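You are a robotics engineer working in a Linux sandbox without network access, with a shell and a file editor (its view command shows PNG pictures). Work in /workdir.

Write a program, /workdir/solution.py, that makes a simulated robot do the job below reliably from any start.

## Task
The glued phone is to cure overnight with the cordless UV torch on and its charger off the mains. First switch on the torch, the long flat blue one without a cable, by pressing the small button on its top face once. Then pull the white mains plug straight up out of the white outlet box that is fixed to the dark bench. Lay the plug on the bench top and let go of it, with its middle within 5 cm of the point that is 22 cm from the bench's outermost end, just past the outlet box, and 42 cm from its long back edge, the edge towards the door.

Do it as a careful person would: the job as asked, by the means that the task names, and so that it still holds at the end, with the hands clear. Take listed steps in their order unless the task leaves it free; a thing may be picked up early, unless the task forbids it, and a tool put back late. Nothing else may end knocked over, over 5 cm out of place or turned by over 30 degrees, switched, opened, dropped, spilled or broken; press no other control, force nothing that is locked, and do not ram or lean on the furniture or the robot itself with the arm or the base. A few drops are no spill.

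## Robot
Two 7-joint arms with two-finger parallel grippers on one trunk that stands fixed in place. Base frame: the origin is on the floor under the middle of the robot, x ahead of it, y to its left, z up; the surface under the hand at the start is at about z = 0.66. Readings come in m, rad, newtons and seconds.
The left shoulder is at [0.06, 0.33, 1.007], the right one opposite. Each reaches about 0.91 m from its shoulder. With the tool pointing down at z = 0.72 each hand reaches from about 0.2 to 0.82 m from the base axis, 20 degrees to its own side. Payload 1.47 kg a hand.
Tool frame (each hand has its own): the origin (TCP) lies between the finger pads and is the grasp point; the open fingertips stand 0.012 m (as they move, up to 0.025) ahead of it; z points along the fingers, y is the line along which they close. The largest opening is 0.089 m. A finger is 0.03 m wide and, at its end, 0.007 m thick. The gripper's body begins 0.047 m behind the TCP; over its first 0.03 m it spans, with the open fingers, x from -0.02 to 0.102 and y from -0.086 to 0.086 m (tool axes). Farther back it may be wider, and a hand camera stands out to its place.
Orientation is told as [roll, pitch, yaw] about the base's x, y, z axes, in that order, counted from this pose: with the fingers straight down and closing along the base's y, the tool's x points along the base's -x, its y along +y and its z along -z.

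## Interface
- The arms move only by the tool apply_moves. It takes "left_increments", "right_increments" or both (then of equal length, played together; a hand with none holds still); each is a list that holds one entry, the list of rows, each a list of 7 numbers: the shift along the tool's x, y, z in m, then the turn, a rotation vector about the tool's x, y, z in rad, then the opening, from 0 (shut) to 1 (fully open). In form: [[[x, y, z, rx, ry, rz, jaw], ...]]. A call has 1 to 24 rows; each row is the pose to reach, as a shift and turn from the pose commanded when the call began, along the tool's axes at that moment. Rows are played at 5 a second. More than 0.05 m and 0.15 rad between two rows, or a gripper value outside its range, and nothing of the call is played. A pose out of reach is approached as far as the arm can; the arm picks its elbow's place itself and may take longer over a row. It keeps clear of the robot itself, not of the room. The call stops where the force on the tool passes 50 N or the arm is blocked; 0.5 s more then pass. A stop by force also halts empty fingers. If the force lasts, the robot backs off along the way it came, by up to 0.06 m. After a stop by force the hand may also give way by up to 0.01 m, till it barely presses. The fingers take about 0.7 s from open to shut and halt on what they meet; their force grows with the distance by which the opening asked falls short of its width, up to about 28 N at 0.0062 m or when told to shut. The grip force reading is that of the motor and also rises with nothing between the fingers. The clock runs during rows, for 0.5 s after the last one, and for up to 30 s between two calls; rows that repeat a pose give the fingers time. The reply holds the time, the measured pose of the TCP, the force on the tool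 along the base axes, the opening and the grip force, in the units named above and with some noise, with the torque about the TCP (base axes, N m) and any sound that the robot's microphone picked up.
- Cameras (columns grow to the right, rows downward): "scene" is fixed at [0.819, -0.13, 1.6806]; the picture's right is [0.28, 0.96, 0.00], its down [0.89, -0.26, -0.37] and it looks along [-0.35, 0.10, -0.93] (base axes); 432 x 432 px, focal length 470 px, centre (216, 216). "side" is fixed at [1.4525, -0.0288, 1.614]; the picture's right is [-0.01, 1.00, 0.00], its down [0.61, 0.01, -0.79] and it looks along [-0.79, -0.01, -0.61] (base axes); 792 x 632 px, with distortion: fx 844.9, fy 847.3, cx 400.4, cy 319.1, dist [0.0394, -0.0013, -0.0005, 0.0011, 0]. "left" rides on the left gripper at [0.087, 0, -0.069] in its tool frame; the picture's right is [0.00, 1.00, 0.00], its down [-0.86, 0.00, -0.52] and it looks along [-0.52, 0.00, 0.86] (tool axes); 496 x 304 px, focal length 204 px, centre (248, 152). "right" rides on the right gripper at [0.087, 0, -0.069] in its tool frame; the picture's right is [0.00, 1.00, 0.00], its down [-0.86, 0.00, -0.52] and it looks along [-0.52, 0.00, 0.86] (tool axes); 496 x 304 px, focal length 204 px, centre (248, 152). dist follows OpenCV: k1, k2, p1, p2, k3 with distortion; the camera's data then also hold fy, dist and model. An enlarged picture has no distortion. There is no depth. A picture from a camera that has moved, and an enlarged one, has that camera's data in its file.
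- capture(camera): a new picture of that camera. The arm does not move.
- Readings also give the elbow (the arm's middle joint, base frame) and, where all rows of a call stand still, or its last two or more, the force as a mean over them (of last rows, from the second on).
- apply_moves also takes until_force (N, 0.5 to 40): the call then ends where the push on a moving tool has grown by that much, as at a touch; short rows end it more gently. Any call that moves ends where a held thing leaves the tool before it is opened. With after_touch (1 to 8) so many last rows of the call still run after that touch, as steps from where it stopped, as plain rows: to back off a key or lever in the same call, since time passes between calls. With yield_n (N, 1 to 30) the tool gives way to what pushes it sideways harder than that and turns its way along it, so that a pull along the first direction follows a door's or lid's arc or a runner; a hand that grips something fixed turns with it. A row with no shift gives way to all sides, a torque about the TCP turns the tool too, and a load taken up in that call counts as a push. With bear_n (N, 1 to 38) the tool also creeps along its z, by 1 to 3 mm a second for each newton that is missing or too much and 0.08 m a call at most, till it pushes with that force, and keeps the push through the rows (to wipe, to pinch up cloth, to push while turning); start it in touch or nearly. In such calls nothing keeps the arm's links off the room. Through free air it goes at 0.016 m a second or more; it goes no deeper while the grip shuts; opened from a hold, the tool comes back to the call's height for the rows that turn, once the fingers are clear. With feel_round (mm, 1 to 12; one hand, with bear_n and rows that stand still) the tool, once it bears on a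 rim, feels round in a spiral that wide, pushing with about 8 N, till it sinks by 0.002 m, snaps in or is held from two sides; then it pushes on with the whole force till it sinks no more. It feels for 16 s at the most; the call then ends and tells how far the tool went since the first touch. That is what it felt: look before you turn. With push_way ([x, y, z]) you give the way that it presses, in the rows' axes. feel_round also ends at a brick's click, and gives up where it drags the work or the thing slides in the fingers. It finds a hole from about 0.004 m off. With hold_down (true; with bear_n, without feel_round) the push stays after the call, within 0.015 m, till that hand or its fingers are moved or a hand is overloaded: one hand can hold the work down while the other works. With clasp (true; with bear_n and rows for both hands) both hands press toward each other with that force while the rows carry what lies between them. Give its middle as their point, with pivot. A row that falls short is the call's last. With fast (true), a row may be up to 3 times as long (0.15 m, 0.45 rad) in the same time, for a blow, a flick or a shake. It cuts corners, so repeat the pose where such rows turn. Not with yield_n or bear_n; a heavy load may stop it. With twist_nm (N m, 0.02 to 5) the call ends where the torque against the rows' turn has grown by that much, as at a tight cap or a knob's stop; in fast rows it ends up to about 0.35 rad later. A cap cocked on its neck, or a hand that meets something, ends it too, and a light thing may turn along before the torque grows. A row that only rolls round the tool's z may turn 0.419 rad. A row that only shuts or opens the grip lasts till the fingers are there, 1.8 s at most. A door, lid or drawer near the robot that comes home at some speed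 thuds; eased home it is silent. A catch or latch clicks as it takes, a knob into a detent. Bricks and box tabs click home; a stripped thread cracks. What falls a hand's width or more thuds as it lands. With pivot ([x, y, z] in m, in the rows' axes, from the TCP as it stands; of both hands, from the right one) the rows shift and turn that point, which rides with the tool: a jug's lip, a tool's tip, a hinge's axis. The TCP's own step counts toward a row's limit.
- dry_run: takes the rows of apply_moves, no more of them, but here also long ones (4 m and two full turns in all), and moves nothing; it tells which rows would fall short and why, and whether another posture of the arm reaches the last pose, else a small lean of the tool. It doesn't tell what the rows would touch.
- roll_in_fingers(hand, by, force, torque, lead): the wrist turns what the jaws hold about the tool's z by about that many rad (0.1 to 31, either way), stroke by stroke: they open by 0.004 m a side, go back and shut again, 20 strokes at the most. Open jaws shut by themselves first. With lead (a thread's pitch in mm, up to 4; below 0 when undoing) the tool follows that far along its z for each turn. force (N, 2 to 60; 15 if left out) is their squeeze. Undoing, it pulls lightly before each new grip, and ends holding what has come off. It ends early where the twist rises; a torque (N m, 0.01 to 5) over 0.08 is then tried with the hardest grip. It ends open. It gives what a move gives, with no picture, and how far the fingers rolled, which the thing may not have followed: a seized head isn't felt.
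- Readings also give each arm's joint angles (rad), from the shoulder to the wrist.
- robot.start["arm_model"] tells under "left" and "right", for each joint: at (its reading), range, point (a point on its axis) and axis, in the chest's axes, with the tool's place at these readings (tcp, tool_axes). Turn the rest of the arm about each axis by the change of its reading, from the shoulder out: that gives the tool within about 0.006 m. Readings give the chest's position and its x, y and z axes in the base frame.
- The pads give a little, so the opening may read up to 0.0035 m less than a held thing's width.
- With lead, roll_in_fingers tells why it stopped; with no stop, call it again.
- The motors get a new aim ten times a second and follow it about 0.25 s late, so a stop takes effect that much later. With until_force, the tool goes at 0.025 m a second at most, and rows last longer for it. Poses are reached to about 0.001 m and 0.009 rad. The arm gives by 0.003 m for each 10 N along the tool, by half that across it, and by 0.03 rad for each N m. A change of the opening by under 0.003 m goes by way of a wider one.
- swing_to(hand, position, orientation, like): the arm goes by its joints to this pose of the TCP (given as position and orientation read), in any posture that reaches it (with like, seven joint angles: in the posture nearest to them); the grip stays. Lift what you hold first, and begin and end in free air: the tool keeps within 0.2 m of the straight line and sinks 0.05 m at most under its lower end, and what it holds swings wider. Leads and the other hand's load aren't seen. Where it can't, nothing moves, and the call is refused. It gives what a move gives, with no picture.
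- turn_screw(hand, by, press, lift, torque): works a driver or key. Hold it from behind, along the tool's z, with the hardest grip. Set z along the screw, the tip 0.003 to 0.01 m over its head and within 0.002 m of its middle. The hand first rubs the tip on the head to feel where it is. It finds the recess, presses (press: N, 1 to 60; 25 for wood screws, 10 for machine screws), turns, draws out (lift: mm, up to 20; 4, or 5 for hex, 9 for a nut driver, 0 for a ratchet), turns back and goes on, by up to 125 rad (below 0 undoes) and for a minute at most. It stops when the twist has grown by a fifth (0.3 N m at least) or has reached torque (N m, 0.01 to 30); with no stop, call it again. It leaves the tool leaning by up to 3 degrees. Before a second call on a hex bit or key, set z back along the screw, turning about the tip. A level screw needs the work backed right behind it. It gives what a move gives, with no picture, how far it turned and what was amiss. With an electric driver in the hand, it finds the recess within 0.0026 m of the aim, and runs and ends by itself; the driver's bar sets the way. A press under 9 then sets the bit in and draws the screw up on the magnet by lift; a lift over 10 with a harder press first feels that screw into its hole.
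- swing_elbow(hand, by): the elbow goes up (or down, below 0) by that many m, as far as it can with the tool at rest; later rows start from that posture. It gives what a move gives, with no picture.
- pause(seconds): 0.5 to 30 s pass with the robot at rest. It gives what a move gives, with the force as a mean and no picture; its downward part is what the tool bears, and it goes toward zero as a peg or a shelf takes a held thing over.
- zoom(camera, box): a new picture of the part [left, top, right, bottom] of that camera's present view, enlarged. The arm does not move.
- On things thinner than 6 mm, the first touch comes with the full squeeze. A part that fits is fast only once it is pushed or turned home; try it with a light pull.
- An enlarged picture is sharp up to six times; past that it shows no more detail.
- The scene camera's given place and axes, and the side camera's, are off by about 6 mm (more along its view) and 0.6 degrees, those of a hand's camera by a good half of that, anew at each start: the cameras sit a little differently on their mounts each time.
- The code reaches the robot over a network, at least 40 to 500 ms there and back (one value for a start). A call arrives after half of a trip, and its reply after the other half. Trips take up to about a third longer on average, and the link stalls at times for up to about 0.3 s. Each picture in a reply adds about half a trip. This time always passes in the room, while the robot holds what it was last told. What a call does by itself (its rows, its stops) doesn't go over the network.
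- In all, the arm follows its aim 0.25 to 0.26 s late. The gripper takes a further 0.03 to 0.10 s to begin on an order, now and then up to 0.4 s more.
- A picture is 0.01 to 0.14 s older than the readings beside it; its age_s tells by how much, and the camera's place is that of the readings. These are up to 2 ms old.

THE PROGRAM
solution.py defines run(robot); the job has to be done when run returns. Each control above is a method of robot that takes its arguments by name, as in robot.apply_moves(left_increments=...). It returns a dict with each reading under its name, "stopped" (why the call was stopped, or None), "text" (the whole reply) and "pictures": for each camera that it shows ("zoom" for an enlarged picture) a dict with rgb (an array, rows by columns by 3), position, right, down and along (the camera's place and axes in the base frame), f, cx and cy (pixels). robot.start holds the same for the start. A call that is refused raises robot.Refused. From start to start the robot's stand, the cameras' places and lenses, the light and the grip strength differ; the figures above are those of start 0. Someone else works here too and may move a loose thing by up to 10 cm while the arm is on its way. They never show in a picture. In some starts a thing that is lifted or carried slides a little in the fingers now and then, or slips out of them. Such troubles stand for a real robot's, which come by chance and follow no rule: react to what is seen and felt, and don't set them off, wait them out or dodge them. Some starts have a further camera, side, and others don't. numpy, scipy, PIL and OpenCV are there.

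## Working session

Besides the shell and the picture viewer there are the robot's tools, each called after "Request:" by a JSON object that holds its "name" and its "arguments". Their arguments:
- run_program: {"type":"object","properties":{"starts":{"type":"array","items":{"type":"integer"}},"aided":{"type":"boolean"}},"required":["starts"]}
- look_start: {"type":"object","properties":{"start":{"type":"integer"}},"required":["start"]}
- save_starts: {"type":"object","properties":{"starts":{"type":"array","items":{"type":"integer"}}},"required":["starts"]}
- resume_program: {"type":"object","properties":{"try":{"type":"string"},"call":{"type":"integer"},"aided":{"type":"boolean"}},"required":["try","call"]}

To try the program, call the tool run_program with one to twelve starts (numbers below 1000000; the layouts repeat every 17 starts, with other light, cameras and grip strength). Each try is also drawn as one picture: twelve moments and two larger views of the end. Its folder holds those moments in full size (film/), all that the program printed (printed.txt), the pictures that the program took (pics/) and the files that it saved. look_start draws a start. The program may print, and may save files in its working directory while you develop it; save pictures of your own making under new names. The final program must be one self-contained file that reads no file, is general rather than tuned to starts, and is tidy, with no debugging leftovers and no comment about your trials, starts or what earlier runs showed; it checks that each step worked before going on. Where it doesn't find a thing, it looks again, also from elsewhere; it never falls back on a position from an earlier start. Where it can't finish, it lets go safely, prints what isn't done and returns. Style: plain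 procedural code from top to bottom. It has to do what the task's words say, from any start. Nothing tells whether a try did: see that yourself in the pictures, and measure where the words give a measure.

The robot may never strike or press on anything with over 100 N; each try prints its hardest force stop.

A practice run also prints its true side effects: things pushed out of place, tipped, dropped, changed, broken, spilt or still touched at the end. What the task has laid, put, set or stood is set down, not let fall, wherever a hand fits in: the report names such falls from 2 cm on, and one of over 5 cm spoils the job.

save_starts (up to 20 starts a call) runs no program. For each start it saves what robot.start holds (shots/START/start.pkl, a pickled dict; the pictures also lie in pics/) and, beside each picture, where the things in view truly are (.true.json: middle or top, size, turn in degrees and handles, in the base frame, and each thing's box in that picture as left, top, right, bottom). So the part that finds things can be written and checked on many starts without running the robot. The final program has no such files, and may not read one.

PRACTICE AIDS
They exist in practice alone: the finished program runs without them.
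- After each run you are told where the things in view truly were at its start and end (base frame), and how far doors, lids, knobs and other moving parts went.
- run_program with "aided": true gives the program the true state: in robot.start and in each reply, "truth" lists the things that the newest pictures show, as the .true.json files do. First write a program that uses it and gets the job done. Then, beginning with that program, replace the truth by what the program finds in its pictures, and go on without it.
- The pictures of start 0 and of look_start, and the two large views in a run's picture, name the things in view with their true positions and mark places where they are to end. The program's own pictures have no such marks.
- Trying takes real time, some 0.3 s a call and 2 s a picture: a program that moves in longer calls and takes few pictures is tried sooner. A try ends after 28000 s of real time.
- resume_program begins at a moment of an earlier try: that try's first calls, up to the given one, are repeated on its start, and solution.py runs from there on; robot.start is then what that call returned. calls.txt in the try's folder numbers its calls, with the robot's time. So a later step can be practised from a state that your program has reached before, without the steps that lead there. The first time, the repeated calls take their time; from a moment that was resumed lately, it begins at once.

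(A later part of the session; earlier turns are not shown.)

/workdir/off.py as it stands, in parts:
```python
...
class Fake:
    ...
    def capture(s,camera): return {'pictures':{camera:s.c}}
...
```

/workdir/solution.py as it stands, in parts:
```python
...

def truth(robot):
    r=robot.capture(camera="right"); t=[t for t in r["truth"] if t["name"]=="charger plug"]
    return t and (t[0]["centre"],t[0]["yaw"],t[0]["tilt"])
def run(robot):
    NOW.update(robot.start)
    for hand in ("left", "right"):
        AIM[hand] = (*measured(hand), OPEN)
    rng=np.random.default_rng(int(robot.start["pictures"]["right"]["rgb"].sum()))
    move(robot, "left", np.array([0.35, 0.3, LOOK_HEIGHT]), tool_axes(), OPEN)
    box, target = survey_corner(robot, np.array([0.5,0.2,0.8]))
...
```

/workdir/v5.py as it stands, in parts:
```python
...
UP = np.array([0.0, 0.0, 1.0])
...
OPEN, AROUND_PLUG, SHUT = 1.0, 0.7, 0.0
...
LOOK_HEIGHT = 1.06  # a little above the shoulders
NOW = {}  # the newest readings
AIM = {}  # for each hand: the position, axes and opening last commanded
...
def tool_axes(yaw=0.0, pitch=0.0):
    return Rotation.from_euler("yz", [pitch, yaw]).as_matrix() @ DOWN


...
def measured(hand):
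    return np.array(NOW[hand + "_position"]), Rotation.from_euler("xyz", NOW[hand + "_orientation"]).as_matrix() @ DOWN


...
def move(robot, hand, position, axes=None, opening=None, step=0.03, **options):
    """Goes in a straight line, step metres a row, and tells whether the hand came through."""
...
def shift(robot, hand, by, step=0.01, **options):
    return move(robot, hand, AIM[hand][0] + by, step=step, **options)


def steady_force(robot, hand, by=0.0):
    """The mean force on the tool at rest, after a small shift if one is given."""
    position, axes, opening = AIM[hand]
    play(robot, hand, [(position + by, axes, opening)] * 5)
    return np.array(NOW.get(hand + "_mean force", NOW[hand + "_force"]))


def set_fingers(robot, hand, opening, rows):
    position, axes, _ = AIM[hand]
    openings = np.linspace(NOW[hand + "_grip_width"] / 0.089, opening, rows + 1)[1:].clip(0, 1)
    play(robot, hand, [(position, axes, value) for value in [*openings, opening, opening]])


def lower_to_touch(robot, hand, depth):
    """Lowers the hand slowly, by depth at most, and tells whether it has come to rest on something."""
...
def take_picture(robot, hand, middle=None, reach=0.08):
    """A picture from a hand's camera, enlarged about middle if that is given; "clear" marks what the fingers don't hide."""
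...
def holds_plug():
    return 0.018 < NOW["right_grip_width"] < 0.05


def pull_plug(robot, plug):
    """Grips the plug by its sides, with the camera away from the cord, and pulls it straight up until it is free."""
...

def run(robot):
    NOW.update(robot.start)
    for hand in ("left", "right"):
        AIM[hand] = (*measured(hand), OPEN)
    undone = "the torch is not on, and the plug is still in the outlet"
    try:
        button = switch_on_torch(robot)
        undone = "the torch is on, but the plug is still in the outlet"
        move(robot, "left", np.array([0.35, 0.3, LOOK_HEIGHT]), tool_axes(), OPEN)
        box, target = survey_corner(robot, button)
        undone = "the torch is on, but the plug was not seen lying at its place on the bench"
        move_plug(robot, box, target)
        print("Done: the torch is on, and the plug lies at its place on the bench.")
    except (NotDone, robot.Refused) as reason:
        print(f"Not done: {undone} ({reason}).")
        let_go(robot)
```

Request:
{"name": "run_program", "arguments": {"starts": [105,204,207,210,205,206], "aided": true}}

```text
start 105: the program ran to its end; ended at 271 s after 113 calls; force stops 0; side effects: none; picture: runs/024_start105/film.png
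truly, at the start (base frame, m): uv torch button middle [0.52, 0.173, 0.786], slid to -0.0 (shut 0.0, open 0.002); charger plug middle [0.755, -0.2, 0.802], turned -90.0 degrees; steel spudger middle [0.498, 0.091, 0.804], turned 121.0 degrees; glue tube middle [0.392, 0.088, 0.775], turned -93.0 degrees; glue cap middle [0.334, 0.091, 0.767], turned -93.0 degrees; black usb cable middle [0.407, -0.06, 0.73]; round opening pick middle [0.445, 0.2, 0.77], turned -90.0 degrees; black usb-c plug middle [0.411, 0.112, 0.763], turned -86.0 degrees; flex strip middle [0.417, -0.002, 0.76], turned -90.0 degrees; red backing film middle [0.465, 0.21, 0.77], turned -90.0 degrees; dirty usb cable middle [0.454, 0.233, 0.771]; gold usb plug middle [0.476, 0.083, 0.78], turned -85.0 degrees; blue bit holder middle [0.446, 0.111, 0.763], turned -71.0 degrees; gold usb-c plug middle [0.388, 0.053, 0.763], turned -96.0 degrees; soldering iron middle [0.367, 0.313, 0.776], turned -23.0 degrees; black usb plug middle [0.496, -0.259, 0.667], turned -160.0 degrees
truly, at the end (base frame, m): uv torch button middle [0.52, 0.173, 0.786], slid to -0.0 (shut 0.0, open 0.002); charger plug middle [0.671, -0.097, 0.781], turned -25.0 degrees; charger cord middle [0.603, -0.059, 0.775]; white usb-a plug middle [0.699, 0.038, 0.764], turned -117.0 degrees; dead board middle [0.78, -0.07, 0.761], turned -84.0 degrees; cleaning rag middle [0.648, 0.074, 0.764]; usb charger middle [0.531, 0.068, 0.781], turned -85.0 degrees; wire offcut middle [0.593, 0.076, 0.762], turned -90.0 degrees; donor board middle [0.78, 0.0, 0.761], turned -87.0 degrees; white usb plug middle [0.48, 0.042, 0.78], turned -85.0 degrees; steel spudger middle [0.498, 0.091, 0.804], turned 121.0 degrees; cream usb plug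 middle [0.478, 0.061, 0.78], turned -85.0 degrees; wire offcut middle [0.611, 0.112, 0.762], turned -90.0 degrees; wire offcut middle [0.644, 0.125, 0.764], turned -153.0 degrees; gold usb plug middle [0.476, 0.083, 0.78], turned -85.0 degrees; flex strip middle [0.417, -0.002, 0.76], turned -90.0 degrees
truly, parts that move: uv torch button slides from 0 (shut) to 2 (open) mm: -0 at the start, -0 to -0 on the way, -0 at the end; tweezer leaf turns from 0 (shut) to 10 (open) degrees: -0 at the start, -0 to -0 on the way, -0 at the end
targets [[0.668, -0.088, 0.76]]
([0.753, -0.2, 0.821], 180, [0.0, 0.0])
dropped 0.89
down True 0.0492 0.7883
([0.769, -0.122, 0.803], 225, [12.0, 5.0])
([0.771, -0.122, 0.803], 225, [12.0, 5.0])
  T ([0.77, -0.123, 0.781], -46.0, 9)
dropped 1.0
down True 0.0482 0.8041
([0.692, -0.135, 0.803], 225, [5.0, 12.0])
([0.693, -0.136, 0.803], 225, [5.0, 12.0])
  T ([0.693, -0.136, 0.782], -44.0, 3)
dropped 1.0
down True 0.0489 0.8053
([0.695, -0.132, 0.803], 228, [4.0, 12.0])
([0.695, -0.134, 0.803], 225, [5.0, 12.0])
  T ([0.695, -0.134, 0.781], -44.0, 6)
down True 0.0361 0.819
([0.671, -0.096, 0.803], 246, [0.0, 0.0])
  T ([0.671, -0.097, 0.781], -25.0, 5)

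start 204: the program ran to its end; ended at 295 s after 108 calls; force stops 0; side effects: none; picture: runs/024_start204/film.png
truly, at the start (base frame, m): uv torch button middle [0.52, 0.173, 0.786], slid to -0.0 (shut 0.0, open 0.002); charger plug middle [0.755, -0.2, 0.802], turned -90.0 degrees; steel spudger middle [0.498, 0.091, 0.804], turned 121.0 degrees; round opening pick middle [0.445, 0.2, 0.77], turned -90.0 degrees; red backing film middle [0.465, 0.21, 0.77], turned -90.0 degrees; gold usb plug middle [0.476, 0.083, 0.78], turned -85.0 degrees; dirty usb cable middle [0.454, 0.233, 0.771]; brown usb-c plug middle [0.495, 0.182, 0.769], turned -76.0 degrees; glue tube middle [0.392, 0.088, 0.775], turned -93.0 degrees; uv curing torch middle [0.535, 0.16, 0.776], turned -79.0 degrees; blue bit holder middle [0.446, 0.111, 0.763], turned -71.0 degrees; black usb-c plug middle [0.411, 0.112, 0.763], turned -86.0 degrees; cream usb plug middle [0.478, 0.061, 0.78], turned -85.0 degrees; green screwdriver middle [0.497, 0.106, 0.765], turned -83.0 degrees; white usb plug middle [0.48, 0.042, 0.78], turned -85.0 degrees; usb charger middle [0.531, 0.068, 0.781], turned -85.0 degrees
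truly, at the end (base frame, m): uv torch button middle [0.52, 0.173, 0.786], slid to -0.0 (shut 0.0, open 0.002); charger plug middle [0.689, -0.097, 0.781], turned -23.0 degrees; charger cord middle [0.614, -0.06, 0.775]; dead board middle [0.78, -0.07, 0.761], turned -84.0 degrees; white usb-a plug middle [0.699, 0.038, 0.764], turned -117.0 degrees; donor board middle [0.78, 0.0, 0.761], turned -87.0 degrees; cleaning rag middle [0.648, 0.074, 0.764]; wire offcut middle [0.593, 0.076, 0.762], turned -90.0 degrees; usb charger middle [0.531, 0.068, 0.781], turned -85.0 degrees; white usb plug middle [0.48, 0.042, 0.78], turned -85.0 degrees; wire offcut middle [0.611, 0.112, 0.762], turned -90.0 degrees; steel spudger middle [0.498, 0.091, 0.804], turned 121.0 degrees; wire offcut middle [0.644, 0.125, 0.764], turned -153.0 degrees; cream usb plug middle [0.478, 0.061, 0.78], turned -85.0 degrees; soldering iron middle [0.367, 0.313, 0.776], turned -23.0 degrees; pull tab middle [0.603, 0.141, 0.767], turned -90.0 degrees
truly, parts that move: uv torch button slides from 0 (shut) to 2 (open) mm: -0 at the start, -0 to -0 on the way, -0 at the end; tweezer leaf turns from 0 (shut) to 10 (open) degrees: -0 at the start, -0 to -0 on the way, -0 at the end
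targets [[0.691, -0.088, 0.757]]
([0.751, -0.198, 0.825], 180, [0.0, 0.0])
dropped 0.24
down True 0.0486 0.8219
([0.737, -0.175, 0.825], 198, [0.0, 0.0])
  T ([0.742, -0.175, 0.819], -69.0, 23)
dropped 1.0
down True 0.0494 0.7911
None
([0.84, -0.125, 0.8], 207, [0.0, 0.0])
([0.842, -0.124, 0.8], 204, [0.0, 0.0])
  T ([0.843, -0.126, 0.781], -66.0, 2)
! [ 0.833 -0.125  0.858] ['right hand out of reach, approached as far as the arm can: r']
dropped 1.0
down True 0.0484 0.7868
([0.699, -0.127, 0.8], 225, [5.0, 12.0])
([0.698, -0.127, 0.8], 225, [5.0, 12.0])
  T ([0.699, -0.13, 0.781], -42.0, 4)
down True 0.0367 0.805
([0.688, -0.094, 0.8], 246, [2.0, 4.0])
  T ([0.689, -0.097, 0.781], -23.0, 7)

start 207: the program ran to its end; ended at 290 s after 108 calls; force stops 0; side effects: none; picture: runs/024_start207/film.png
truly, at the start (base frame, m): uv torch button middle [0.52, 0.173, 0.786], slid to -0.0 (shut 0.0, open 0.002); charger plug middle [0.755, -0.2, 0.802], turned -90.0 degrees; steel spudger middle [0.498, 0.091, 0.804], turned 121.0 degrees; glue tube middle [0.392, 0.088, 0.775], turned -93.0 degrees; glue cap middle [0.334, 0.091, 0.767], turned -93.0 degrees; cable tag middle [0.395, 0.105, 0.762], turned -90.0 degrees; black usb-c plug middle [0.411, 0.112, 0.763], turned -86.0 degrees; gold usb plug middle [0.476, 0.083, 0.78], turned -85.0 degrees; round opening pick middle [0.445, 0.2, 0.77], turned -90.0 degrees; blue bit holder middle [0.446, 0.111, 0.763], turned -71.0 degrees; gold usb-c plug middle [0.388, 0.053, 0.763], turned -96.0 degrees; cream usb plug middle [0.478, 0.061, 0.78], turned -85.0 degrees; red backing film middle [0.465, 0.21, 0.77], turned -90.0 degrees; white usb plug middle [0.48, 0.042, 0.78], turned -85.0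 degrees; green screwdriver middle [0.497, 0.106, 0.765], turned -83.0 degrees; dirty usb cable middle [0.454, 0.233, 0.771]
truly, at the end (base frame, m): uv torch button middle [0.52, 0.173, 0.786], slid to -0.0 (shut 0.0, open 0.002); charger plug middle [0.72, -0.123, 0.781], turned -42.0 degrees; charger cord middle [0.624, -0.064, 0.775]; dead board middle [0.78, -0.07, 0.761], turned -84.0 degrees; donor board middle [0.78, 0.0, 0.761], turned -87.0 degrees; white usb-a plug middle [0.699, 0.038, 0.764], turned -117.0 degrees; cleaning rag middle [0.648, 0.074, 0.764]; wire offcut middle [0.593, 0.076, 0.762], turned -90.0 degrees; soldering iron middle [0.367, 0.313, 0.776], turned -23.0 degrees; usb charger middle [0.531, 0.068, 0.781], turned -85.0 degrees; wire offcut middle [0.611, 0.112, 0.762], turned -90.0 degrees; wire offcut middle [0.644, 0.125, 0.764], turned -153.0 degrees; white usb plug middle [0.48, 0.042, 0.78], turned -85.0 degrees; phone cell middle [0.79, 0.11, 0.763], turned -94.0 degrees; steel spudger middle [0.498, 0.091, 0.804], turned 121.0 degrees; dirty usb cable middle [0.454, 0.233, 0.771]
truly, parts that move: uv torch button slides from 0 (shut) to 2 (open) mm: -0 at the start, -0 to -0 on the way, -0 at the end; tweezer leaf turns from 0 (shut) to 10 (open) degrees: -0 at the start, -0 to -0 on the way, -0 at the end
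targets [[0.673, -0.088, 0.757]]
([0.753, -0.2, 0.823], 180, [0.0, 0.0])
dropped 0.83
down True 0.0489 0.7829
([0.758, -0.123, 0.8], 225, [-1.0, 6.0])
([0.758, -0.122, 0.8], 225, [5.0, 12.0])
  T ([0.754, -0.123, 0.78], -43.0, 20)
dropped 1.0
down True 0.0478 0.7881
([0.68, -0.153, 0.8], 221, [-12.0, -4.0])
([0.68, -0.153, 0.8], 225, [-12.0, -5.0])
  T ([0.68, -0.147, 0.782], -44.0, 20)
dropped 1.0
down True 0.0492 0.7898
([0.789, -0.121, 0.8], 225, [4.0, -4.0])
([0.79, -0.12, 0.8], 219, [6.0, -1.0])
  T ([0.787, -0.121, 0.781], -52.0, 13)
down True 0.036 0.8006
([0.722, -0.123, 0.8], 230, [4.0, 12.0])
([0.723, -0.123, 0.8], 228, [4.0, 12.0])
  T ([0.72, -0.123, 0.781], -42.0, 6)

start 210: the program ran to its end; ended at 270 s after 113 calls; force stops 0; side effects: none; picture: runs/024_start210/film.png
truly, at the start (base frame, m): uv torch button middle [0.52, 0.173, 0.786], slid to -0.0 (shut 0.0, open 0.002); charger plug middle [0.755, -0.2, 0.802], turned -90.0 degrees; steel spudger middle [0.498, 0.091, 0.804], turned 121.0 degrees; gold usb plug middle [0.476, 0.083, 0.78], turned -85.0 degrees; cream usb plug middle [0.478, 0.061, 0.78], turned -85.0 degrees; white usb plug middle [0.48, 0.042, 0.78], turned -85.0 degrees; glue tube middle [0.392, 0.088, 0.775], turned -93.0 degrees; usb charger middle [0.531, 0.068, 0.781], turned -85.0 degrees; green screwdriver middle [0.497, 0.106, 0.765], turned -83.0 degrees; blue bit holder middle [0.446, 0.111, 0.763], turned -71.0 degrees; uv curing torch middle [0.535, 0.16, 0.776], turned -79.0 degrees; black usb-c plug middle [0.411, 0.112, 0.763], turned -86.0 degrees; round opening pick middle [0.445, 0.2, 0.77], turned -90.0 degrees; brown usb-c plug middle [0.495, 0.182, 0.769], turned -76.0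 degrees; cable tag middle [0.395, 0.105, 0.762], turned -90.0 degrees; red backing film middle [0.465, 0.21, 0.77], turned -90.0 degrees
truly, at the end (base frame, m): uv torch button middle [0.52, 0.173, 0.786], slid to -0.0 (shut 0.0, open 0.002); charger plug middle [0.716, -0.123, 0.782], turned -40.0 degrees; charger cord middle [0.622, -0.064, 0.776]; dead board middle [0.78, -0.07, 0.761], turned -84.0 degrees; white usb-a plug middle [0.699, 0.038, 0.764], turned -117.0 degrees; donor board middle [0.78, 0.0, 0.761], turned -87.0 degrees; cleaning rag middle [0.648, 0.074, 0.764]; wire offcut middle [0.593, 0.076, 0.762], turned -90.0 degrees; usb charger middle [0.531, 0.068, 0.781], turned -85.0 degrees; soldering iron middle [0.367, 0.313, 0.776], turned -23.0 degrees; wire offcut middle [0.611, 0.112, 0.762], turned -90.0 degrees; white usb plug middle [0.48, 0.042, 0.78], turned -85.0 degrees; wire offcut middle [0.644, 0.125, 0.764], turned -153.0 degrees; steel spudger middle [0.498, 0.091, 0.804], turned 121.0 degrees; cream usb plug middle [0.478, 0.061, 0.78], turned -85.0 degrees; phone cell middle [0.79, 0.11, 0.763], turned -94.0 degrees
truly, parts that move: uv torch button slides from 0 (shut) to 2 (open) mm: -0 at the start, -0 to -0 on the way, -0 at the end; tweezer leaf turns from 0 (shut) to 10 (open) degrees: -0 at the start, -0 to -0 on the way, -0 at the end
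targets [[0.685, -0.09, 0.758]]
targets [[0.687, -0.09, 0.759]]
([0.75, -0.198, 0.819], 180, [0.0, 0.0])
dropped 0.44
down True 0.0486 0.8219
([0.736, -0.143, 0.819], 207, [0.0, 0.0])
  T ([0.739, -0.148, 0.813], -57.0, 32)
dropped 1.0
down True 0.0492 0.7921
([0.79, -0.121, 0.802], 221, [-3.0, -9.0])
([0.795, -0.12, 0.802], 216, [-0.0, -6.0])
  T ([0.797, -0.124, 0.781], -54.0, 15)
dropped 1.0
down True 0.0492 0.7867
([0.769, -0.12, 0.802], 225, [6.0, -1.0])
([0.773, -0.119, 0.802], 225, [12.0, 5.0])
  T ([0.774, -0.124, 0.78], -49.0, 23)
down True 0.036 0.7956
([0.712, -0.119, 0.802], 233, [3.0, 13.0])
([0.714, -0.12, 0.802], 233, [3.0, 13.0])
  T ([0.716, -0.123, 0.782], -40.0, 8)

start 205: the program ran to its end; ended at 274 s after 118 calls; force stops 0; side effects: none; picture: runs/024_start205/film.png
truly, at the start (base frame, m): uv torch button middle [0.47, 0.123, 0.786], slid to -0.0 (shut 0.0, open 0.002); charger plug middle [0.705, -0.25, 0.802], turned -90.0 degrees; steel spudger middle [0.448, 0.041, 0.804], turned 121.0 degrees; gold usb plug middle [0.426, 0.033, 0.78], turned -85.0 degrees; cream usb plug middle [0.428, 0.011, 0.78], turned -85.0 degrees; glue tube middle [0.342, 0.038, 0.775], turned -93.0 degrees; white usb plug middle [0.43, -0.008, 0.78], turned -85.0 degrees; usb charger middle [0.481, 0.018, 0.781], turned -85.0 degrees; blue bit holder middle [0.396, 0.061, 0.763], turned -71.0 degrees; green screwdriver middle [0.447, 0.056, 0.765], turned -83.0 degrees; black usb-c plug middle [0.361, 0.062, 0.763], turned -86.0 degrees; uv curing torch middle [0.485, 0.11, 0.776], turned -79.0 degrees; round opening pick middle [0.395, 0.15, 0.77], turned -90.0 degrees; cable tag middle [0.345, 0.055, 0.762], turned -90.0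 degrees; brown usb-c plug middle [0.445, 0.132, 0.769], turned -76.0 degrees; red backing film middle [0.415, 0.16, 0.77], turned -90.0 degrees
truly, at the end (base frame, m): uv torch button middle [0.47, 0.123, 0.786], slid to -0.0 (shut 0.0, open 0.002); charger plug middle [0.654, -0.175, 0.781], turned -43.0 degrees; charger cord middle [0.564, -0.114, 0.775]; dead board middle [0.73, -0.12, 0.761], turned -84.0 degrees; white usb-a plug middle [0.649, -0.012, 0.764], turned -117.0 degrees; donor board middle [0.73, -0.05, 0.761], turned -87.0 degrees; cleaning rag middle [0.598, 0.024, 0.764]; wire offcut middle [0.543, 0.026, 0.762], turned -90.0 degrees; usb charger middle [0.481, 0.018, 0.781], turned -85.0 degrees; soldering iron middle [0.317, 0.263, 0.776], turned -23.0 degrees; white usb plug middle [0.43, -0.008, 0.78], turned -85.0 degrees; shield can middle [0.374, 0.366, 0.772], turned -83.0 degrees; wire offcut middle [0.561, 0.062, 0.762], turned -90.0 degrees; sim holder middle [0.35, 0.374, 0.772], turned -83.0 degrees; wire offcut middle [0.594, 0.075, 0.764], turned -153.0 degrees; steel spudger middle [0.448, 0.041, 0.804], turned 121.0 degrees
truly, parts that move: uv torch button slides from 0 (shut) to 2 (open) mm: -0 at the start, -0 to -0 on the way, -0 at the end; tweezer leaf turns from 0 (shut) to 10 (open) degrees: -0 at the start, -0 to -0 on the way, -0 at the end
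targets [[0.626, -0.135, 0.762]]
([0.702, -0.253, 0.821], 180, [0.0, 0.0])
dropped 0.5
down True 0.0489 0.8242
([0.683, -0.185, 0.805], 208, [1.0, 6.0])
  T ([0.679, -0.19, 0.81], -46.0, 44)
dropped 1.0
down True 0.0485 0.8073
([0.677, -0.176, 0.805], 232, [3.0, 13.0])
None
([0.679, -0.175, 0.805], 231, [4.0, 12.0])
None
([0.679, -0.172, 0.805], 243, [1.0, 13.0])
([0.679, -0.177, 0.805], 225, [5.0, 12.0])
  T ([0.678, -0.179, 0.778], -40.0, 43)
! [ 0.652 -0.149  0.851] ['stopped in row 9 (right hand): the held thing left the tool;']
dropped 1.0
down True 0.049 0.7866
([0.723, -0.175, 0.805], 229, [4.0, -3.0])
([0.725, -0.175, 0.805], 225, [12.0, 5.0])
  T ([0.723, -0.174, 0.78], -47.0, 22)
down True 0.0362 0.8134
([0.654, -0.178, 0.805], 225, [5.0, 12.0])
([0.654, -0.178, 0.805], 225, [5.0, 12.0])
  T ([0.654, -0.175, 0.781], -43.0, 6)

start 206: the program ran to its end; ended at 241 s after 109 calls; force stops 0; side effects: none; picture: runs/024_start206/film.png
truly, at the start (base frame, m): uv torch button middle [0.47, 0.173, 0.786], slid to -0.0 (shut 0.0, open 0.002); charger plug middle [0.705, -0.2, 0.802], turned -90.0 degrees; steel spudger middle [0.448, 0.091, 0.804], turned 121.0 degrees; gold usb plug middle [0.426, 0.083, 0.78], turned -85.0 degrees; uv curing torch middle [0.485, 0.16, 0.776], turned -79.0 degrees; usb charger middle [0.481, 0.068, 0.781], turned -85.0 degrees; cream usb plug middle [0.428, 0.061, 0.78], turned -85.0 degrees; brown usb-c plug middle [0.445, 0.182, 0.769], turned -76.0 degrees; green screwdriver middle [0.447, 0.106, 0.765], turned -83.0 degrees; white usb plug middle [0.43, 0.042, 0.78], turned -85.0 degrees; rubber band middle [0.554, 0.189, 0.791], turned -101.0 degrees; blue bit holder middle [0.396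, 0.111, 0.763], turned -71.0 degrees; red backing film middle [0.415, 0.21, 0.77], turned -90.0 degrees; round opening pick middle [0.395, 0.2, 0.77], turned -90.0 degrees; smartphone middle [0.556, 0.205, 0.791], turned -99.0 degrees; foil scrap middle [0.417, 0.07, 0.761], turned -90.0 degrees
truly, at the end (base frame, m): uv torch button middle [0.47, 0.173, 0.786], slid to -0.0 (shut 0.0, open 0.002); charger plug middle [0.653, -0.126, 0.781], turned -44.0 degrees; charger cord middle [0.563, -0.064, 0.774]; dead board middle [0.73, -0.07, 0.761], turned -84.0 degrees; white usb-a plug middle [0.649, 0.038, 0.764], turned -117.0 degrees; donor board middle [0.73, 0.0, 0.761], turned -87.0 degrees; cleaning rag middle [0.598, 0.074, 0.764]; wire offcut middle [0.543, 0.076, 0.762], turned -90.0 degrees; usb charger middle [0.481, 0.068, 0.781], turned -85.0 degrees; white usb plug middle [0.43, 0.042, 0.78], turned -85.0 degrees; soldering iron middle [0.317, 0.313, 0.776], turned -23.0 degrees; wire offcut middle [0.561, 0.112, 0.762], turned -90.0 degrees; steel spudger middle [0.448, 0.091, 0.804], turned 121.0 degrees; wire offcut middle [0.594, 0.125, 0.764], turned -154.0 degrees; cream usb plug middle [0.428, 0.061, 0.78], turned -85.0 degrees; dirty usb cable middle [0.404, 0.233, 0.771]
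truly, parts that move: uv torch button slides from 0 (shut) to 2 (open) mm: -0 at the start, -0 to -0 on the way, -0 at the end
targets [[0.624, -0.086, 0.761]]
([0.702, -0.201, 0.811], 180, [0.0, 0.0])
dropped 0.76
down True 0.0487 0.8282
([0.651, -0.128, 0.804], 225, [5.0, 12.0])
  T ([0.651, -0.127, 0.781], -42.0, 10)
dropped 1.0
down True 0.0486 0.7991
([0.639, -0.138, 0.804], 225, [-12.0, -5.0])
([0.64, -0.142, 0.804], 225, [-12.0, -5.0])
  T ([0.641, -0.138, 0.782], -45.0, 4)
dropped 1.0
down True 0.049 0.7865
([0.717, -0.122, 0.804], 229, [6.0, -0.0])
([0.721, -0.124, 0.804], 225, [12.0, 5.0])
  T ([0.721, -0.123, 0.781], -47.0, 13)
down True 0.0359 0.8217
([0.651, -0.127, 0.804], 225, [5.0, 12.0])
([0.652, -0.128, 0.804], 225, [5.0, 12.0])
  T ([0.653, -0.126, 0.781], -44.0, 5)
```

```bash
cd /workdir; tail -22 runs/024_start207/calls.txt | tr '\n' ';'; cat > probe.py <<'E'
import sys
s=open(sys.argv[1]).read()
s=s[:s.index('def run(robot)')]+'''
def truth(robot):
    r=robot.capture(camera="right"); t=[t for t in r["truth"] if t["name"]=="charger plug"]
    return t and (t[0]["centre"],t[0]["yaw"],t[0]["tilt"])
def run(robot):
    NOW.update(robot.start)
    for hand in ("left", "right"):
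        AIM[hand] = (*measured(hand), SHUT if 0.018<NOW[hand+"_grip_width"]<0.045 else NOW[hand+"_grip_width"]/0.089 if NOW[hand+"_grip_width"]<0.088 else 1.0)
'''+''.join('    '+l+'\n' for l in sys.stdin.read().split('\n'))
open('solution.py','w').write(s)
E
python probe.py v5.py <<'E'
for k in range(8):
    print(truth(robot)); robot.pause(seconds=1 if k<4 else 10)
E
```

```text
87 229.4 s capture;88 234.3 s apply_moves;89 240.0 s apply_moves;90 245.1 s apply_moves;91 246.3 s apply_moves;92 247.8 s apply_moves;93 252.0 s apply_moves;94 253.9 s apply_moves;95 257.9 s apply_moves;96 259.8 s apply_moves;97 265.4 s apply_moves;98 266.5 s apply_moves;99 272.2 s apply_moves;100 273.8 s apply_moves;101 277.6 s apply_moves;102 280.0 s apply_moves;103 281.7 s apply_moves;104 284.7 s apply_moves;105 285.1 s capture;106 287.8 s apply_moves;107 288.2 s capture;108 289.2 s capture;
```

Request:
{"name": "resume_program", "arguments": {"try": "017_start211", "call": 76, "aided": true}}

```text
start 211: the program ran to its end; ended at 186 s after 16 calls; force stops 0; side effects: none; picture: runs/025_start211/film.png
truly, at the start (base frame, m): uv torch button middle [0.47, 0.123, 0.786], slid to -0.0 (shut 0.0, open 0.002); charger plug middle [0.705, -0.25, 0.802], turned -90.0 degrees; steel spudger middle [0.448, 0.041, 0.804], turned 121.0 degrees; gold usb plug middle [0.426, 0.033, 0.78], turned -85.0 degrees; cream usb plug middle [0.428, 0.011, 0.78], turned -85.0 degrees; glue tube middle [0.342, 0.038, 0.775], turned -93.0 degrees; white usb plug middle [0.43, -0.008, 0.78], turned -85.0 degrees; usb charger middle [0.481, 0.018, 0.781], turned -85.0 degrees; blue bit holder middle [0.396, 0.061, 0.763], turned -71.0 degrees; green screwdriver middle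 [0.447, 0.056, 0.765], turned -83.0 degrees; black usb-c plug middle [0.361, 0.062, 0.763], turned -86.0 degrees; uv curing torch middle [0.485, 0.11, 0.776], turned -79.0 degrees; cable tag middle [0.345, 0.055, 0.762], turned -90.0 degrees; round opening pick middle [0.395, 0.15, 0.77], turned -90.0 degrees; brown usb-c plug middle [0.445, 0.132, 0.769], turned -76.0 degrees; red backing film middle [0.415, 0.16, 0.77], turned -90.0 degrees
truly, at the end (base frame, m): uv torch button middle [0.47, 0.123, 0.786], slid to -0.0 (shut 0.0, open 0.002); charger plug middle [0.644, -0.151, 0.781], turned -27.0 degrees; charger cord middle [0.565, -0.11, 0.775]; dead board middle [0.73, -0.12, 0.761], turned -84.0 degrees; donor board middle [0.73, -0.05, 0.761], turned -87.0 degrees; white usb-a plug middle [0.649, -0.012, 0.764], turned -117.0 degrees; cleaning rag middle [0.598, 0.024, 0.764]; wire offcut middle [0.543, 0.026, 0.762], turned -90.0 degrees; usb charger middle [0.481, 0.018, 0.781], turned -85.0 degrees; wire offcut middle [0.561, 0.062, 0.762], turned -90.0 degrees; wire offcut middle [0.594, 0.075, 0.764], turned -153.0 degrees; phone cell middle [0.74, 0.06, 0.763], turned -94.0 degrees; white usb plug middle [0.43, -0.008, 0.78], turned -85.0 degrees; pull tab middle [0.553, 0.091, 0.767], turned -90.0 degrees; steel spudger middle [0.448, 0.041, 0.804], turned 121.0 degrees; cream usb plug middle [0.428, 0.011, 0.78], turned -85.0 degrees
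truly, parts that move: uv torch button slides from 0 (shut) to 2 (open) mm: -0 at the start, -0 to -0 on the way, -0 at the end
([0.644, -0.151, 0.781], -27.0, 6)
([0.644, -0.151, 0.781], -27.0, 6)
([0.644, -0.151, 0.781], -27.0, 6)
([0.644, -0.151, 0.781], -27.0, 6)
([0.644, -0.151, 0.781], -27.0, 6)
([0.644, -0.151, 0.781], -27.0, 6)
([0.644, -0.151, 0.781], -27.0, 6)
([0.644, -0.151, 0.781], -27.0, 6)
```

```bash
cd /workdir; python probe.py v5.py <<'E'
def t(tag): print(tag,truth(robot),np.round(NOW["right_position"],3),NOW["right_grip_width"],NOW.get("right_mean force"))
steady_force(robot,"right"); t("touch"); take_picture(robot,"right")
for o in (0.42,0.5,0.6,0.7):
    set_fingers(robot,"right",o,3); t(o)
for k in range(4):
    shift(robot,"right",0.015*UP); t("up")
E
```

```text
(no output)
```

Request:
{"name": "resume_program", "arguments": {"try": "024_start207", "call": 100, "aided": true}}

```text
start 207: the program ran to its end; ended at 288 s after 19 calls; force stops 0; side effects: none; picture: runs/026_start207/film.png
truly, at the start (base frame, m): uv torch button middle [0.52, 0.173, 0.786], slid to -0.0 (shut 0.0, open 0.002); charger plug middle [0.755, -0.2, 0.802], turned -90.0 degrees; steel spudger middle [0.498, 0.091, 0.804], turned 121.0 degrees; glue tube middle [0.392, 0.088, 0.775], turned -93.0 degrees; glue cap middle [0.334, 0.091, 0.767], turned -93.0 degrees; cable tag middle [0.395, 0.105, 0.762], turned -90.0 degrees; black usb-c plug middle [0.411, 0.112, 0.763], turned -86.0 degrees; gold usb plug middle [0.476, 0.083, 0.78], turned -85.0 degrees; round opening pick middle [0.445, 0.2, 0.77], turned -90.0 degrees; blue bit holder middle [0.446, 0.111, 0.763], turned -71.0 degrees; gold usb-c plug middle [0.388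, 0.053, 0.763], turned -96.0 degrees; cream usb plug middle [0.478, 0.061, 0.78], turned -85.0 degrees; red backing film middle [0.465, 0.21, 0.77], turned -90.0 degrees; white usb plug middle [0.48, 0.042, 0.78], turned -85.0 degrees; green screwdriver middle [0.497, 0.106, 0.765], turned -83.0 degrees; dirty usb cable middle [0.454, 0.233, 0.771]
truly, at the end (base frame, m): uv torch button middle [0.52, 0.173, 0.786], slid to -0.0 (shut 0.0, open 0.002); charger plug middle [0.704, -0.126, 0.781], turned -45.0 degrees; charger cord middle [0.613, -0.063, 0.775]; dead board middle [0.78, -0.07, 0.761], turned -84.0 degrees; white usb-a plug middle [0.699, 0.038, 0.764], turned -117.0 degrees; donor board middle [0.78, 0.0, 0.761], turned -87.0 degrees; cleaning rag middle [0.648, 0.074, 0.764]; wire offcut middle [0.593, 0.076, 0.762], turned -90.0 degrees; usb charger middle [0.531, 0.068, 0.781], turned -85.0 degrees; wire offcut middle [0.611, 0.112, 0.762], turned -90.0 degrees; wire offcut middle [0.644, 0.125, 0.764], turned -153.0 degrees; phone cell middle [0.79, 0.11, 0.763], turned -94.0 degrees; white usb plug middle [0.48, 0.042, 0.78], turned -85.0 degrees; pull tab middle [0.603, 0.141, 0.767], turned -90.0 degrees; steel spudger middle [0.498, 0.091, 0.804], turned 121.0 degrees; cream usb plug middle [0.478, 0.061, 0.78], turned -85.0 degrees
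truly, parts that move: uv torch button slides from 0 (shut) to 2 (open) mm: -0 at the start, -0 to -0 on the way, -0 at the end; tweezer leaf turns from 0 (shut) to 10 (open) degrees: -0 at the start, -0 to -0 on the way, -0 at the end
touch ([0.682, -0.081, 0.781], -34.0, 14) [ 0.678 -0.087  0.801] 0.0355 [0.15, -0.27, 0.26]
0.42 ([0.677, -0.09, 0.781], -30.0, 17) [ 0.678 -0.087  0.801] 0.0377 [0.05, -0.1, 0.14]
0.5 ([0.678, -0.094, 0.781], -25.0, 14) [ 0.678 -0.087  0.801] 0.0448 [0.2, -0.33, 0.08]
0.6 ([0.681, -0.098, 0.781], -27.0, 12) [ 0.678 -0.087  0.801] 0.0531 [0.08, -0.18, 0.07]
0.7 ([0.684, -0.101, 0.781], -29.0, 11) [ 0.678 -0.087  0.801] 0.0617 [0.11, -0.29, 0.01]
up ([0.684, -0.104, 0.782], -29.0, 7) [ 0.678 -0.087  0.816] 0.0617 [0.11, -0.29, 0.01]
up ([0.704, -0.126, 0.781], -45.0, 6) [ 0.678 -0.088  0.832] 0.0617 [0.11, -0.29, 0.01]
up ([0.704, -0.126, 0.781], -45.0, 6) [ 0.678 -0.087  0.847] 0.0617 [0.11, -0.29, 0.01]
up ([0.704, -0.126, 0.781], -45.0, 6) [ 0.678 -0.087  0.861] 0.0617 [0.11, -0.29, 0.01]
```

```bash
cd /workdir; python probe.py v5.py <<'E'
move(robot, "left", np.array([0.35, 0.3, LOOK_HEIGHT]), tool_axes(), OPEN)
P=np.array([t for t in robot.capture(camera="scene")["truth"] if t["name"]=="charger plug"][0]["centre"]); P[2]=0.823
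target=P+[-0.077,0.111,-0.063]
move(robot,"right",P+[-0.1,0,0.15],tool_axes(np.pi),OPEN)
pull_plug(robot,{"grasp":P,"angle":np.pi,"seated":True})
rng=np.random.default_rng(int(robot.start["pictures"]["right"]["rgb"].sum()))
V=[(0.95,0),(1.2,0),(1.45,0),(0.95,0.025),(1.2,0.025),(1.2,0.045)]
def rel():
    c,y,tl=truth(robot); return (round(1000*(c[0]-target[0])),round(1000*(c[1]-target[1])),int(y),tl)
for k in rng.permutation(len(V)):
    turn,over=V[k]; d=(target-P)*[1,1,0]; d=np.array([-0.3,0.95,0])
    move(robot,"right",np.append((target+over*d)[:2],AIM["right"][0][2]),tool_axes(np.pi+turn),step=0.008)
    move(robot,"right",np.append((target+over*d)[:2],0.816),step=0.008)
    if over: move(robot,"right",np.append(target[:2],0.812),step=0.005)
    lower_to_touch(robot,"right",0.03); a=rel()
    set_fingers(robot,"right",0.95,12); b=rel()
    set_fingers(robot,"right",SHUT,10); shift(robot,"right",0.005*UP,step=0.002); set_fingers(robot,"right",0.95,1); c=rel()
    shift(robot,"right",-0.005*UP,step=0.002); set_fingers(robot,"right",SHUT,10)
    print(V[k],a,b,c)
    if not holds_plug(): break
    shift(robot,"right",0.047*UP); move(robot,"right",np.append(P[:2]+[-0.01,0.015],AIM["right"][0][2]),tool_axes(np.pi+0.1),step=0.012)
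E
```

```text
(no output)
```

Request:
{"name": "run_program", "arguments": {"starts": [202,204,205,206,208], "aided": true}}

```text
start 202: the program ran to its end; ended at 139 s after 60 calls; force stops 0; side effects: none; picture: runs/027_start202/film.png
truly, at the start (base frame, m): uv torch button middle [0.47, 0.173, 0.786], slid to -0.0 (shut 0.0, open 0.002); charger plug middle [0.705, -0.2, 0.802], turned -90.0 degrees; steel spudger middle [0.448, 0.091, 0.804], turned 121.0 degrees; gold usb plug middle [0.426, 0.083, 0.78], turned -85.0 degrees; cream usb plug middle [0.428, 0.061, 0.78], turned -85.0 degrees; white usb plug middle [0.43, 0.042, 0.78], turned -85.0 degrees; glue tube middle [0.342, 0.088, 0.775], turned -93.0 degrees; blue bit holder middle [0.396, 0.111, 0.763], turned -71.0 degrees; usb charger middle [0.481, 0.068, 0.781], turned -85.0 degrees; black usb-c plug middle [0.361, 0.112, 0.763], turned -86.0 degrees; green screwdriver middle [0.447, 0.106, 0.765], turned -83.0 degrees; cable tag middle [0.345, 0.105, 0.762], turned -90.0 degrees; gold usb-c plug middle [0.338, 0.053, 0.763], turned -96.0 degrees; foil scrap middle [0.417, 0.07, 0.761], turned -90.0 degrees; uv curing torch middle [0.485, 0.16, 0.776], turned -79.0 degrees; charger cord middle [0.596, -0.067, 0.78]
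truly, at the end (base frame, m): uv torch button middle [0.47, 0.173, 0.786], slid to -0.0 (shut 0.0, open 0.002); charger plug middle [0.633, -0.145, 0.781], turned -50.0 degrees; charger cord middle [0.554, -0.066, 0.775]; dead board middle [0.73, -0.07, 0.761], turned -84.0 degrees; white usb-a plug middle [0.649, 0.038, 0.764], turned -117.0 degrees; donor board middle [0.73, 0.0, 0.761], turned -87.0 degrees; cleaning rag middle [0.598, 0.074, 0.764]; wire offcut middle [0.543, 0.076, 0.762], turned -90.0 degrees; wire offcut middle [0.561, 0.112, 0.762], turned -90.0 degrees; usb charger middle [0.481, 0.068, 0.781], turned -86.0 degrees; wire offcut middle [0.594, 0.125, 0.764], turned -153.0 degrees; phone cell middle [0.74, 0.11, 0.763], turned -94.0 degrees; white usb plug middle [0.43, 0.042, 0.78], turned -86.0 degrees; pull tab middle [0.553, 0.141, 0.767], turned -90.0 degrees; cream usb plug middle [0.428, 0.061, 0.78], turned -86.0 degrees; steel spudger middle [0.448, 0.091, 0.804], turned 121.0 degrees
truly, parts that move: uv torch button slides from 0 (shut) to 2 (open) mm: -0 at the start, -0 to -0 on the way, -0 at the end
(1.2, 0.025) (0, 0, -22, 0) (3, -3, -21, 2) (16, -19, -30, 1)
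(0.95, 0) (-13, -17, -38, 15) (-3, -30, -38, 3) (-1, -38, -43, 3)
(1.2, 0) (-14, -33, -21, 18) (5, -56, -50, 8) (5, -56, -50, 8)

start 204: the program ran to its end; ended at 153 s after 57 calls; force stops 0; side effects: none; picture: runs/027_start204/film.png
truly, at the start (base frame, m): uv torch button middle [0.52, 0.173, 0.786], slid to -0.0 (shut 0.0, open 0.002); charger plug middle [0.755, -0.2, 0.802], turned -90.0 degrees; steel spudger middle [0.498, 0.091, 0.804], turned 121.0 degrees; round opening pick middle [0.445, 0.2, 0.77], turned -90.0 degrees; red backing film middle [0.465, 0.21, 0.77], turned -90.0 degrees; gold usb plug middle [0.476, 0.083, 0.78], turned -85.0 degrees; dirty usb cable middle [0.454, 0.233, 0.771]; brown usb-c plug middle [0.495, 0.182, 0.769], turned -76.0 degrees; glue tube middle [0.392, 0.088, 0.775], turned -93.0 degrees; uv curing torch middle [0.535, 0.16, 0.776], turned -79.0 degrees; blue bit holder middle [0.446, 0.111, 0.763], turned -71.0 degrees; black usb-c plug middle [0.411, 0.112, 0.763], turned -86.0 degrees; cream usb plug middle [0.478, 0.061, 0.78], turned -85.0 degrees; green screwdriver middle [0.497, 0.106, 0.765], turned -83.0 degrees; white usb plug middle [0.48, 0.042, 0.78], turned -85.0 degrees; usb charger middle [0.531, 0.068, 0.781], turned -85.0 degrees
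truly, at the end (base frame, m): uv torch button middle [0.52, 0.173, 0.786], slid to -0.0 (shut 0.0, open 0.002); charger plug middle [0.683, -0.145, 0.781], turned -50.0 degrees; charger cord middle [0.605, -0.066, 0.775]; dead board middle [0.78, -0.07, 0.761], turned -84.0 degrees; white usb-a plug middle [0.699, 0.038, 0.764], turned -117.0 degrees; donor board middle [0.78, 0.0, 0.761], turned -87.0 degrees; cleaning rag middle [0.648, 0.074, 0.764]; wire offcut middle [0.593, 0.076, 0.762], turned -90.0 degrees; usb charger middle [0.531, 0.068, 0.781], turned -86.0 degrees; wire offcut middle [0.611, 0.112, 0.762], turned -90.0 degrees; wire offcut middle [0.644, 0.125, 0.764], turned -153.0 degrees; phone cell middle [0.79, 0.11, 0.763], turned -94.0 degrees; white usb plug middle [0.48, 0.042, 0.78], turned -86.0 degrees; pull tab middle [0.603, 0.141, 0.767], turned -90.0 degrees; cream usb plug middle [0.478, 0.061, 0.78], turned -86.0 degrees; steel spudger middle [0.498, 0.091, 0.804], turned 121.0 degrees
truly, parts that move: uv torch button slides from 0 (shut) to 2 (open) mm: -0 at the start, -0 to -0 on the way, -0 at the end; tweezer leaf turns from 0 (shut) to 10 (open) degrees: -0 at the start, -0 to -0 on the way, -0 at the end
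(0.95, 0) (0, -1, -36, 0) (13, -23, -34, 4) (8, -30, -37, 3)
(0.95, 0.025) (-13, -19, -31, 20) (-4, -31, -38, 3) (-1, -38, -42, 2)
(1.2, 0) (-13, -33, -20, 18) (5, -56, -50, 8) (5, -56, -50, 8)

start 205: the program ran to its end; ended at 74 s after 29 calls; force stops 0; side effects: none; picture: runs/027_start205/film.png
truly, at the start (base frame, m): uv torch button middle [0.47, 0.123, 0.786], slid to -0.0 (shut 0.0, open 0.002); charger plug middle [0.705, -0.25, 0.802], turned -90.0 degrees; steel spudger middle [0.448, 0.041, 0.804], turned 121.0 degrees; gold usb plug middle [0.426, 0.033, 0.78], turned -85.0 degrees; cream usb plug middle [0.428, 0.011, 0.78], turned -85.0 degrees; glue tube middle [0.342, 0.038, 0.775], turned -93.0 degrees; white usb plug middle [0.43, -0.008, 0.78], turned -85.0 degrees; usb charger middle [0.481, 0.018, 0.781], turned -85.0 degrees; blue bit holder middle [0.396, 0.061, 0.763], turned -71.0 degrees; green screwdriver middle [0.447, 0.056, 0.765], turned -83.0 degrees; black usb-c plug middle [0.361, 0.062, 0.763], turned -86.0 degrees; uv curing torch middle [0.485, 0.11, 0.776], turned -79.0 degrees; round opening pick middle [0.395, 0.15, 0.77], turned -90.0 degrees; cable tag middle [0.345, 0.055, 0.762], turned -90.0 degrees; brown usb-c plug middle [0.445, 0.132, 0.769], turned -76.0 degrees; red backing film middle [0.415, 0.16, 0.77], turned -90.0 degrees
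truly, at the end (base frame, m): uv torch button middle [0.47, 0.123, 0.786], slid to -0.0 (shut 0.0, open 0.002); charger plug middle [0.646, -0.183, 0.781], turned -41.0 degrees; charger cord middle [0.563, -0.116, 0.773]; dead board middle [0.73, -0.12, 0.761], turned -84.0 degrees; white usb-a plug middle [0.649, -0.012, 0.764], turned -117.0 degrees; donor board middle [0.73, -0.05, 0.761], turned -87.0 degrees; cleaning rag middle [0.598, 0.024, 0.764]; wire offcut middle [0.543, 0.026, 0.762], turned -90.0 degrees; usb charger middle [0.481, 0.018, 0.781], turned -85.0 degrees; wire offcut middle [0.561, 0.062, 0.762], turned -90.0 degrees; wire offcut middle [0.594, 0.075, 0.764], turned -153.0 degrees; phone cell middle [0.74, 0.06, 0.763], turned -94.0 degrees; white usb plug middle [0.43, -0.008, 0.78], turned -85.0 degrees; pull tab middle [0.553, 0.091, 0.767], turned -90.0 degrees; cream usb plug middle [0.428, 0.011, 0.78], turned -85.0 degrees; steel spudger middle [0.448, 0.041, 0.804], turned 121.0 degrees
truly, parts that move: uv torch button slides from 0 (shut) to 2 (open) mm: -0 at the start, -0 to -0 on the way, -0 at the end; tweezer leaf turns from 0 (shut) to 10 (open) degrees: -0 at the start, -0 to -0 on the way, -0 at the end
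(1.45, 0) (0, 0, -7, 7) (17, -14, -21, 0) (24, -36, -39, 4)

start 206: the program ran to its end; ended at 66 s after 27 calls; force stops 0; side effects: none; picture: runs/027_start206/film.png
truly, at the start (base frame, m): uv torch button middle [0.47, 0.173, 0.786], slid to -0.0 (shut 0.0, open 0.002); charger plug middle [0.705, -0.2, 0.802], turned -90.0 degrees; steel spudger middle [0.448, 0.091, 0.804], turned 121.0 degrees; gold usb plug middle [0.426, 0.083, 0.78], turned -85.0 degrees; uv curing torch middle [0.485, 0.16, 0.776], turned -79.0 degrees; usb charger middle [0.481, 0.068, 0.781], turned -85.0 degrees; cream usb plug middle [0.428, 0.061, 0.78], turned -85.0 degrees; brown usb-c plug middle [0.445, 0.182, 0.769], turned -76.0 degrees; green screwdriver middle [0.447, 0.106, 0.765], turned -83.0 degrees; white usb plug middle [0.43, 0.042, 0.78], turned -85.0 degrees; rubber band middle [0.554, 0.189, 0.791], turned -101.0 degrees; blue bit holder middle [0.396, 0.111, 0.763], turned -71.0 degrees; red backing film middle [0.415, 0.21, 0.77], turned -90.0 degrees; round opening pick middle [0.395, 0.2, 0.77], turned -90.0 degrees; smartphone middle [0.556, 0.205, 0.791], turned -99.0 degrees; foil scrap middle [0.417, 0.07, 0.761], turned -90.0 degrees
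truly, at the end (base frame, m): uv torch button middle [0.47, 0.173, 0.786], slid to -0.0 (shut 0.0, open 0.002); charger plug middle [0.646, -0.133, 0.781], turned -41.0 degrees; charger cord middle [0.564, -0.066, 0.773]; dead board middle [0.73, -0.07, 0.761], turned -84.0 degrees; white usb-a plug middle [0.649, 0.038, 0.764], turned -117.0 degrees; donor board middle [0.73, 0.0, 0.761], turned -87.0 degrees; cleaning rag middle [0.598, 0.074, 0.764]; wire offcut middle [0.543, 0.076, 0.762], turned -90.0 degrees; wire offcut middle [0.561, 0.112, 0.762], turned -90.0 degrees; usb charger middle [0.481, 0.068, 0.781], turned -85.0 degrees; wire offcut middle [0.594, 0.125, 0.764], turned -153.0 degrees; phone cell middle [0.74, 0.11, 0.763], turned -94.0 degrees; white usb plug middle [0.43, 0.042, 0.78], turned -85.0 degrees; pull tab middle [0.553, 0.141, 0.767], turned -90.0 degrees; cream usb plug middle [0.428, 0.061, 0.78], turned -85.0 degrees; steel spudger middle [0.448, 0.091, 0.804], turned 121.0 degrees
truly, parts that move: uv torch button slides from 0 (shut) to 2 (open) mm: -0 at the start, -0 to -0 on the way, -0 at the end
(1.45, 0) (0, 0, -7, 2) (19, -13, -20, 0) (16, -27, -28, 1)

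start 208: the program ran to its end; ended at 161 s after 70 calls; force stops 0; side effects: charger plug is still touched; picture: runs/027_start208/film.png
truly, at the start (base frame, m): uv torch button middle [0.47, 0.123, 0.786], slid to -0.0 (shut 0.0, open 0.002); charger plug middle [0.705, -0.25, 0.802], turned -90.0 degrees; steel spudger middle [0.448, 0.041, 0.804], turned 121.0 degrees; uv curing torch middle [0.485, 0.11, 0.776], turned -79.0 degrees; brown usb-c plug middle [0.445, 0.132, 0.769], turned -76.0 degrees; red backing film middle [0.415, 0.16, 0.77], turned -90.0 degrees; rubber band middle [0.554, 0.139, 0.791], turned -101.0 degrees; smartphone middle [0.556, 0.155, 0.791], turned -99.0 degrees; round opening pick middle [0.395, 0.15, 0.77], turned -90.0 degrees; dirty usb cable middle [0.404, 0.183, 0.771]; gold usb plug middle [0.426, 0.033, 0.78], turned -85.0 degrees; flux tin middle [0.503, 0.254, 0.786], turned -90.0 degrees; usb charger middle [0.481, 0.018, 0.781], turned -85.0 degrees; contact eraser middle [0.516, 0.224, 0.773], turned -90.0 degrees; green screwdriver middle [0.447, 0.056, 0.765], turned -83.0 degrees; cream usb plug middle [0.428, 0.011, 0.78], turned -85.0 degrees
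truly, at the end (base frame, m): uv torch button middle [0.47, 0.123, 0.786], slid to -0.0 (shut 0.0, open 0.002); charger plug middle [0.634, -0.137, 0.781], turned -19.0 degrees; charger cord middle [0.57, -0.108, 0.773]; dead board middle [0.73, -0.12, 0.761], turned -84.0 degrees; white usb-a plug middle [0.649, -0.012, 0.764], turned -117.0 degrees; donor board middle [0.73, -0.05, 0.761], turned -87.0 degrees; cleaning rag middle [0.598, 0.024, 0.764]; wire offcut middle [0.543, 0.027, 0.762], turned -90.0 degrees; usb charger middle [0.481, 0.019, 0.781], turned -85.0 degrees; wire offcut middle [0.561, 0.062, 0.762], turned -90.0 degrees; wire offcut middle [0.594, 0.075, 0.764], turned -153.0 degrees; phone cell middle [0.74, 0.06, 0.763], turned -94.0 degrees; white usb plug middle [0.43, -0.008, 0.78], turned -85.0 degrees; pull tab middle [0.553, 0.091, 0.767], turned -90.0 degrees; steel spudger middle [0.448, 0.041, 0.804], turned 122.0 degrees; cream usb plug middle [0.428, 0.011, 0.78], turned -85.0 degrees
truly, parts that move: uv torch button slides from 0 (shut) to 2 (open) mm: -0 at the start, -0 to -0 on the way, -0 at the end; tweezer leaf turns from 0 (shut) to 10 (open) degrees: -0 at the start, -0 to -0 on the way, -0 at the end
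(1.2, 0.045) (1, 3, -22, 24) (1, 1, -21, 5) (1, -11, -19, 29)
(1.45, 0) (-3, -7, -7, 13) (0, 0, -19, 2) (0, 4, -15, 1)
(0.95, 0) (3, 3, -35, 2) (1, -2, -23, 2) (0, -7, -27, 1)
! [ 0.632 -0.144  0.866] ['stopped in row 2 (right hand): the held thing left the tool;']
! [ 0.628 -0.137  0.827] ['stopped in row 12 (right hand): the held thing left the tool']
(1.2, 0) (9, -3, -23, 0) (26, -9, -29, 0) (12, -2, -22, 2)
```

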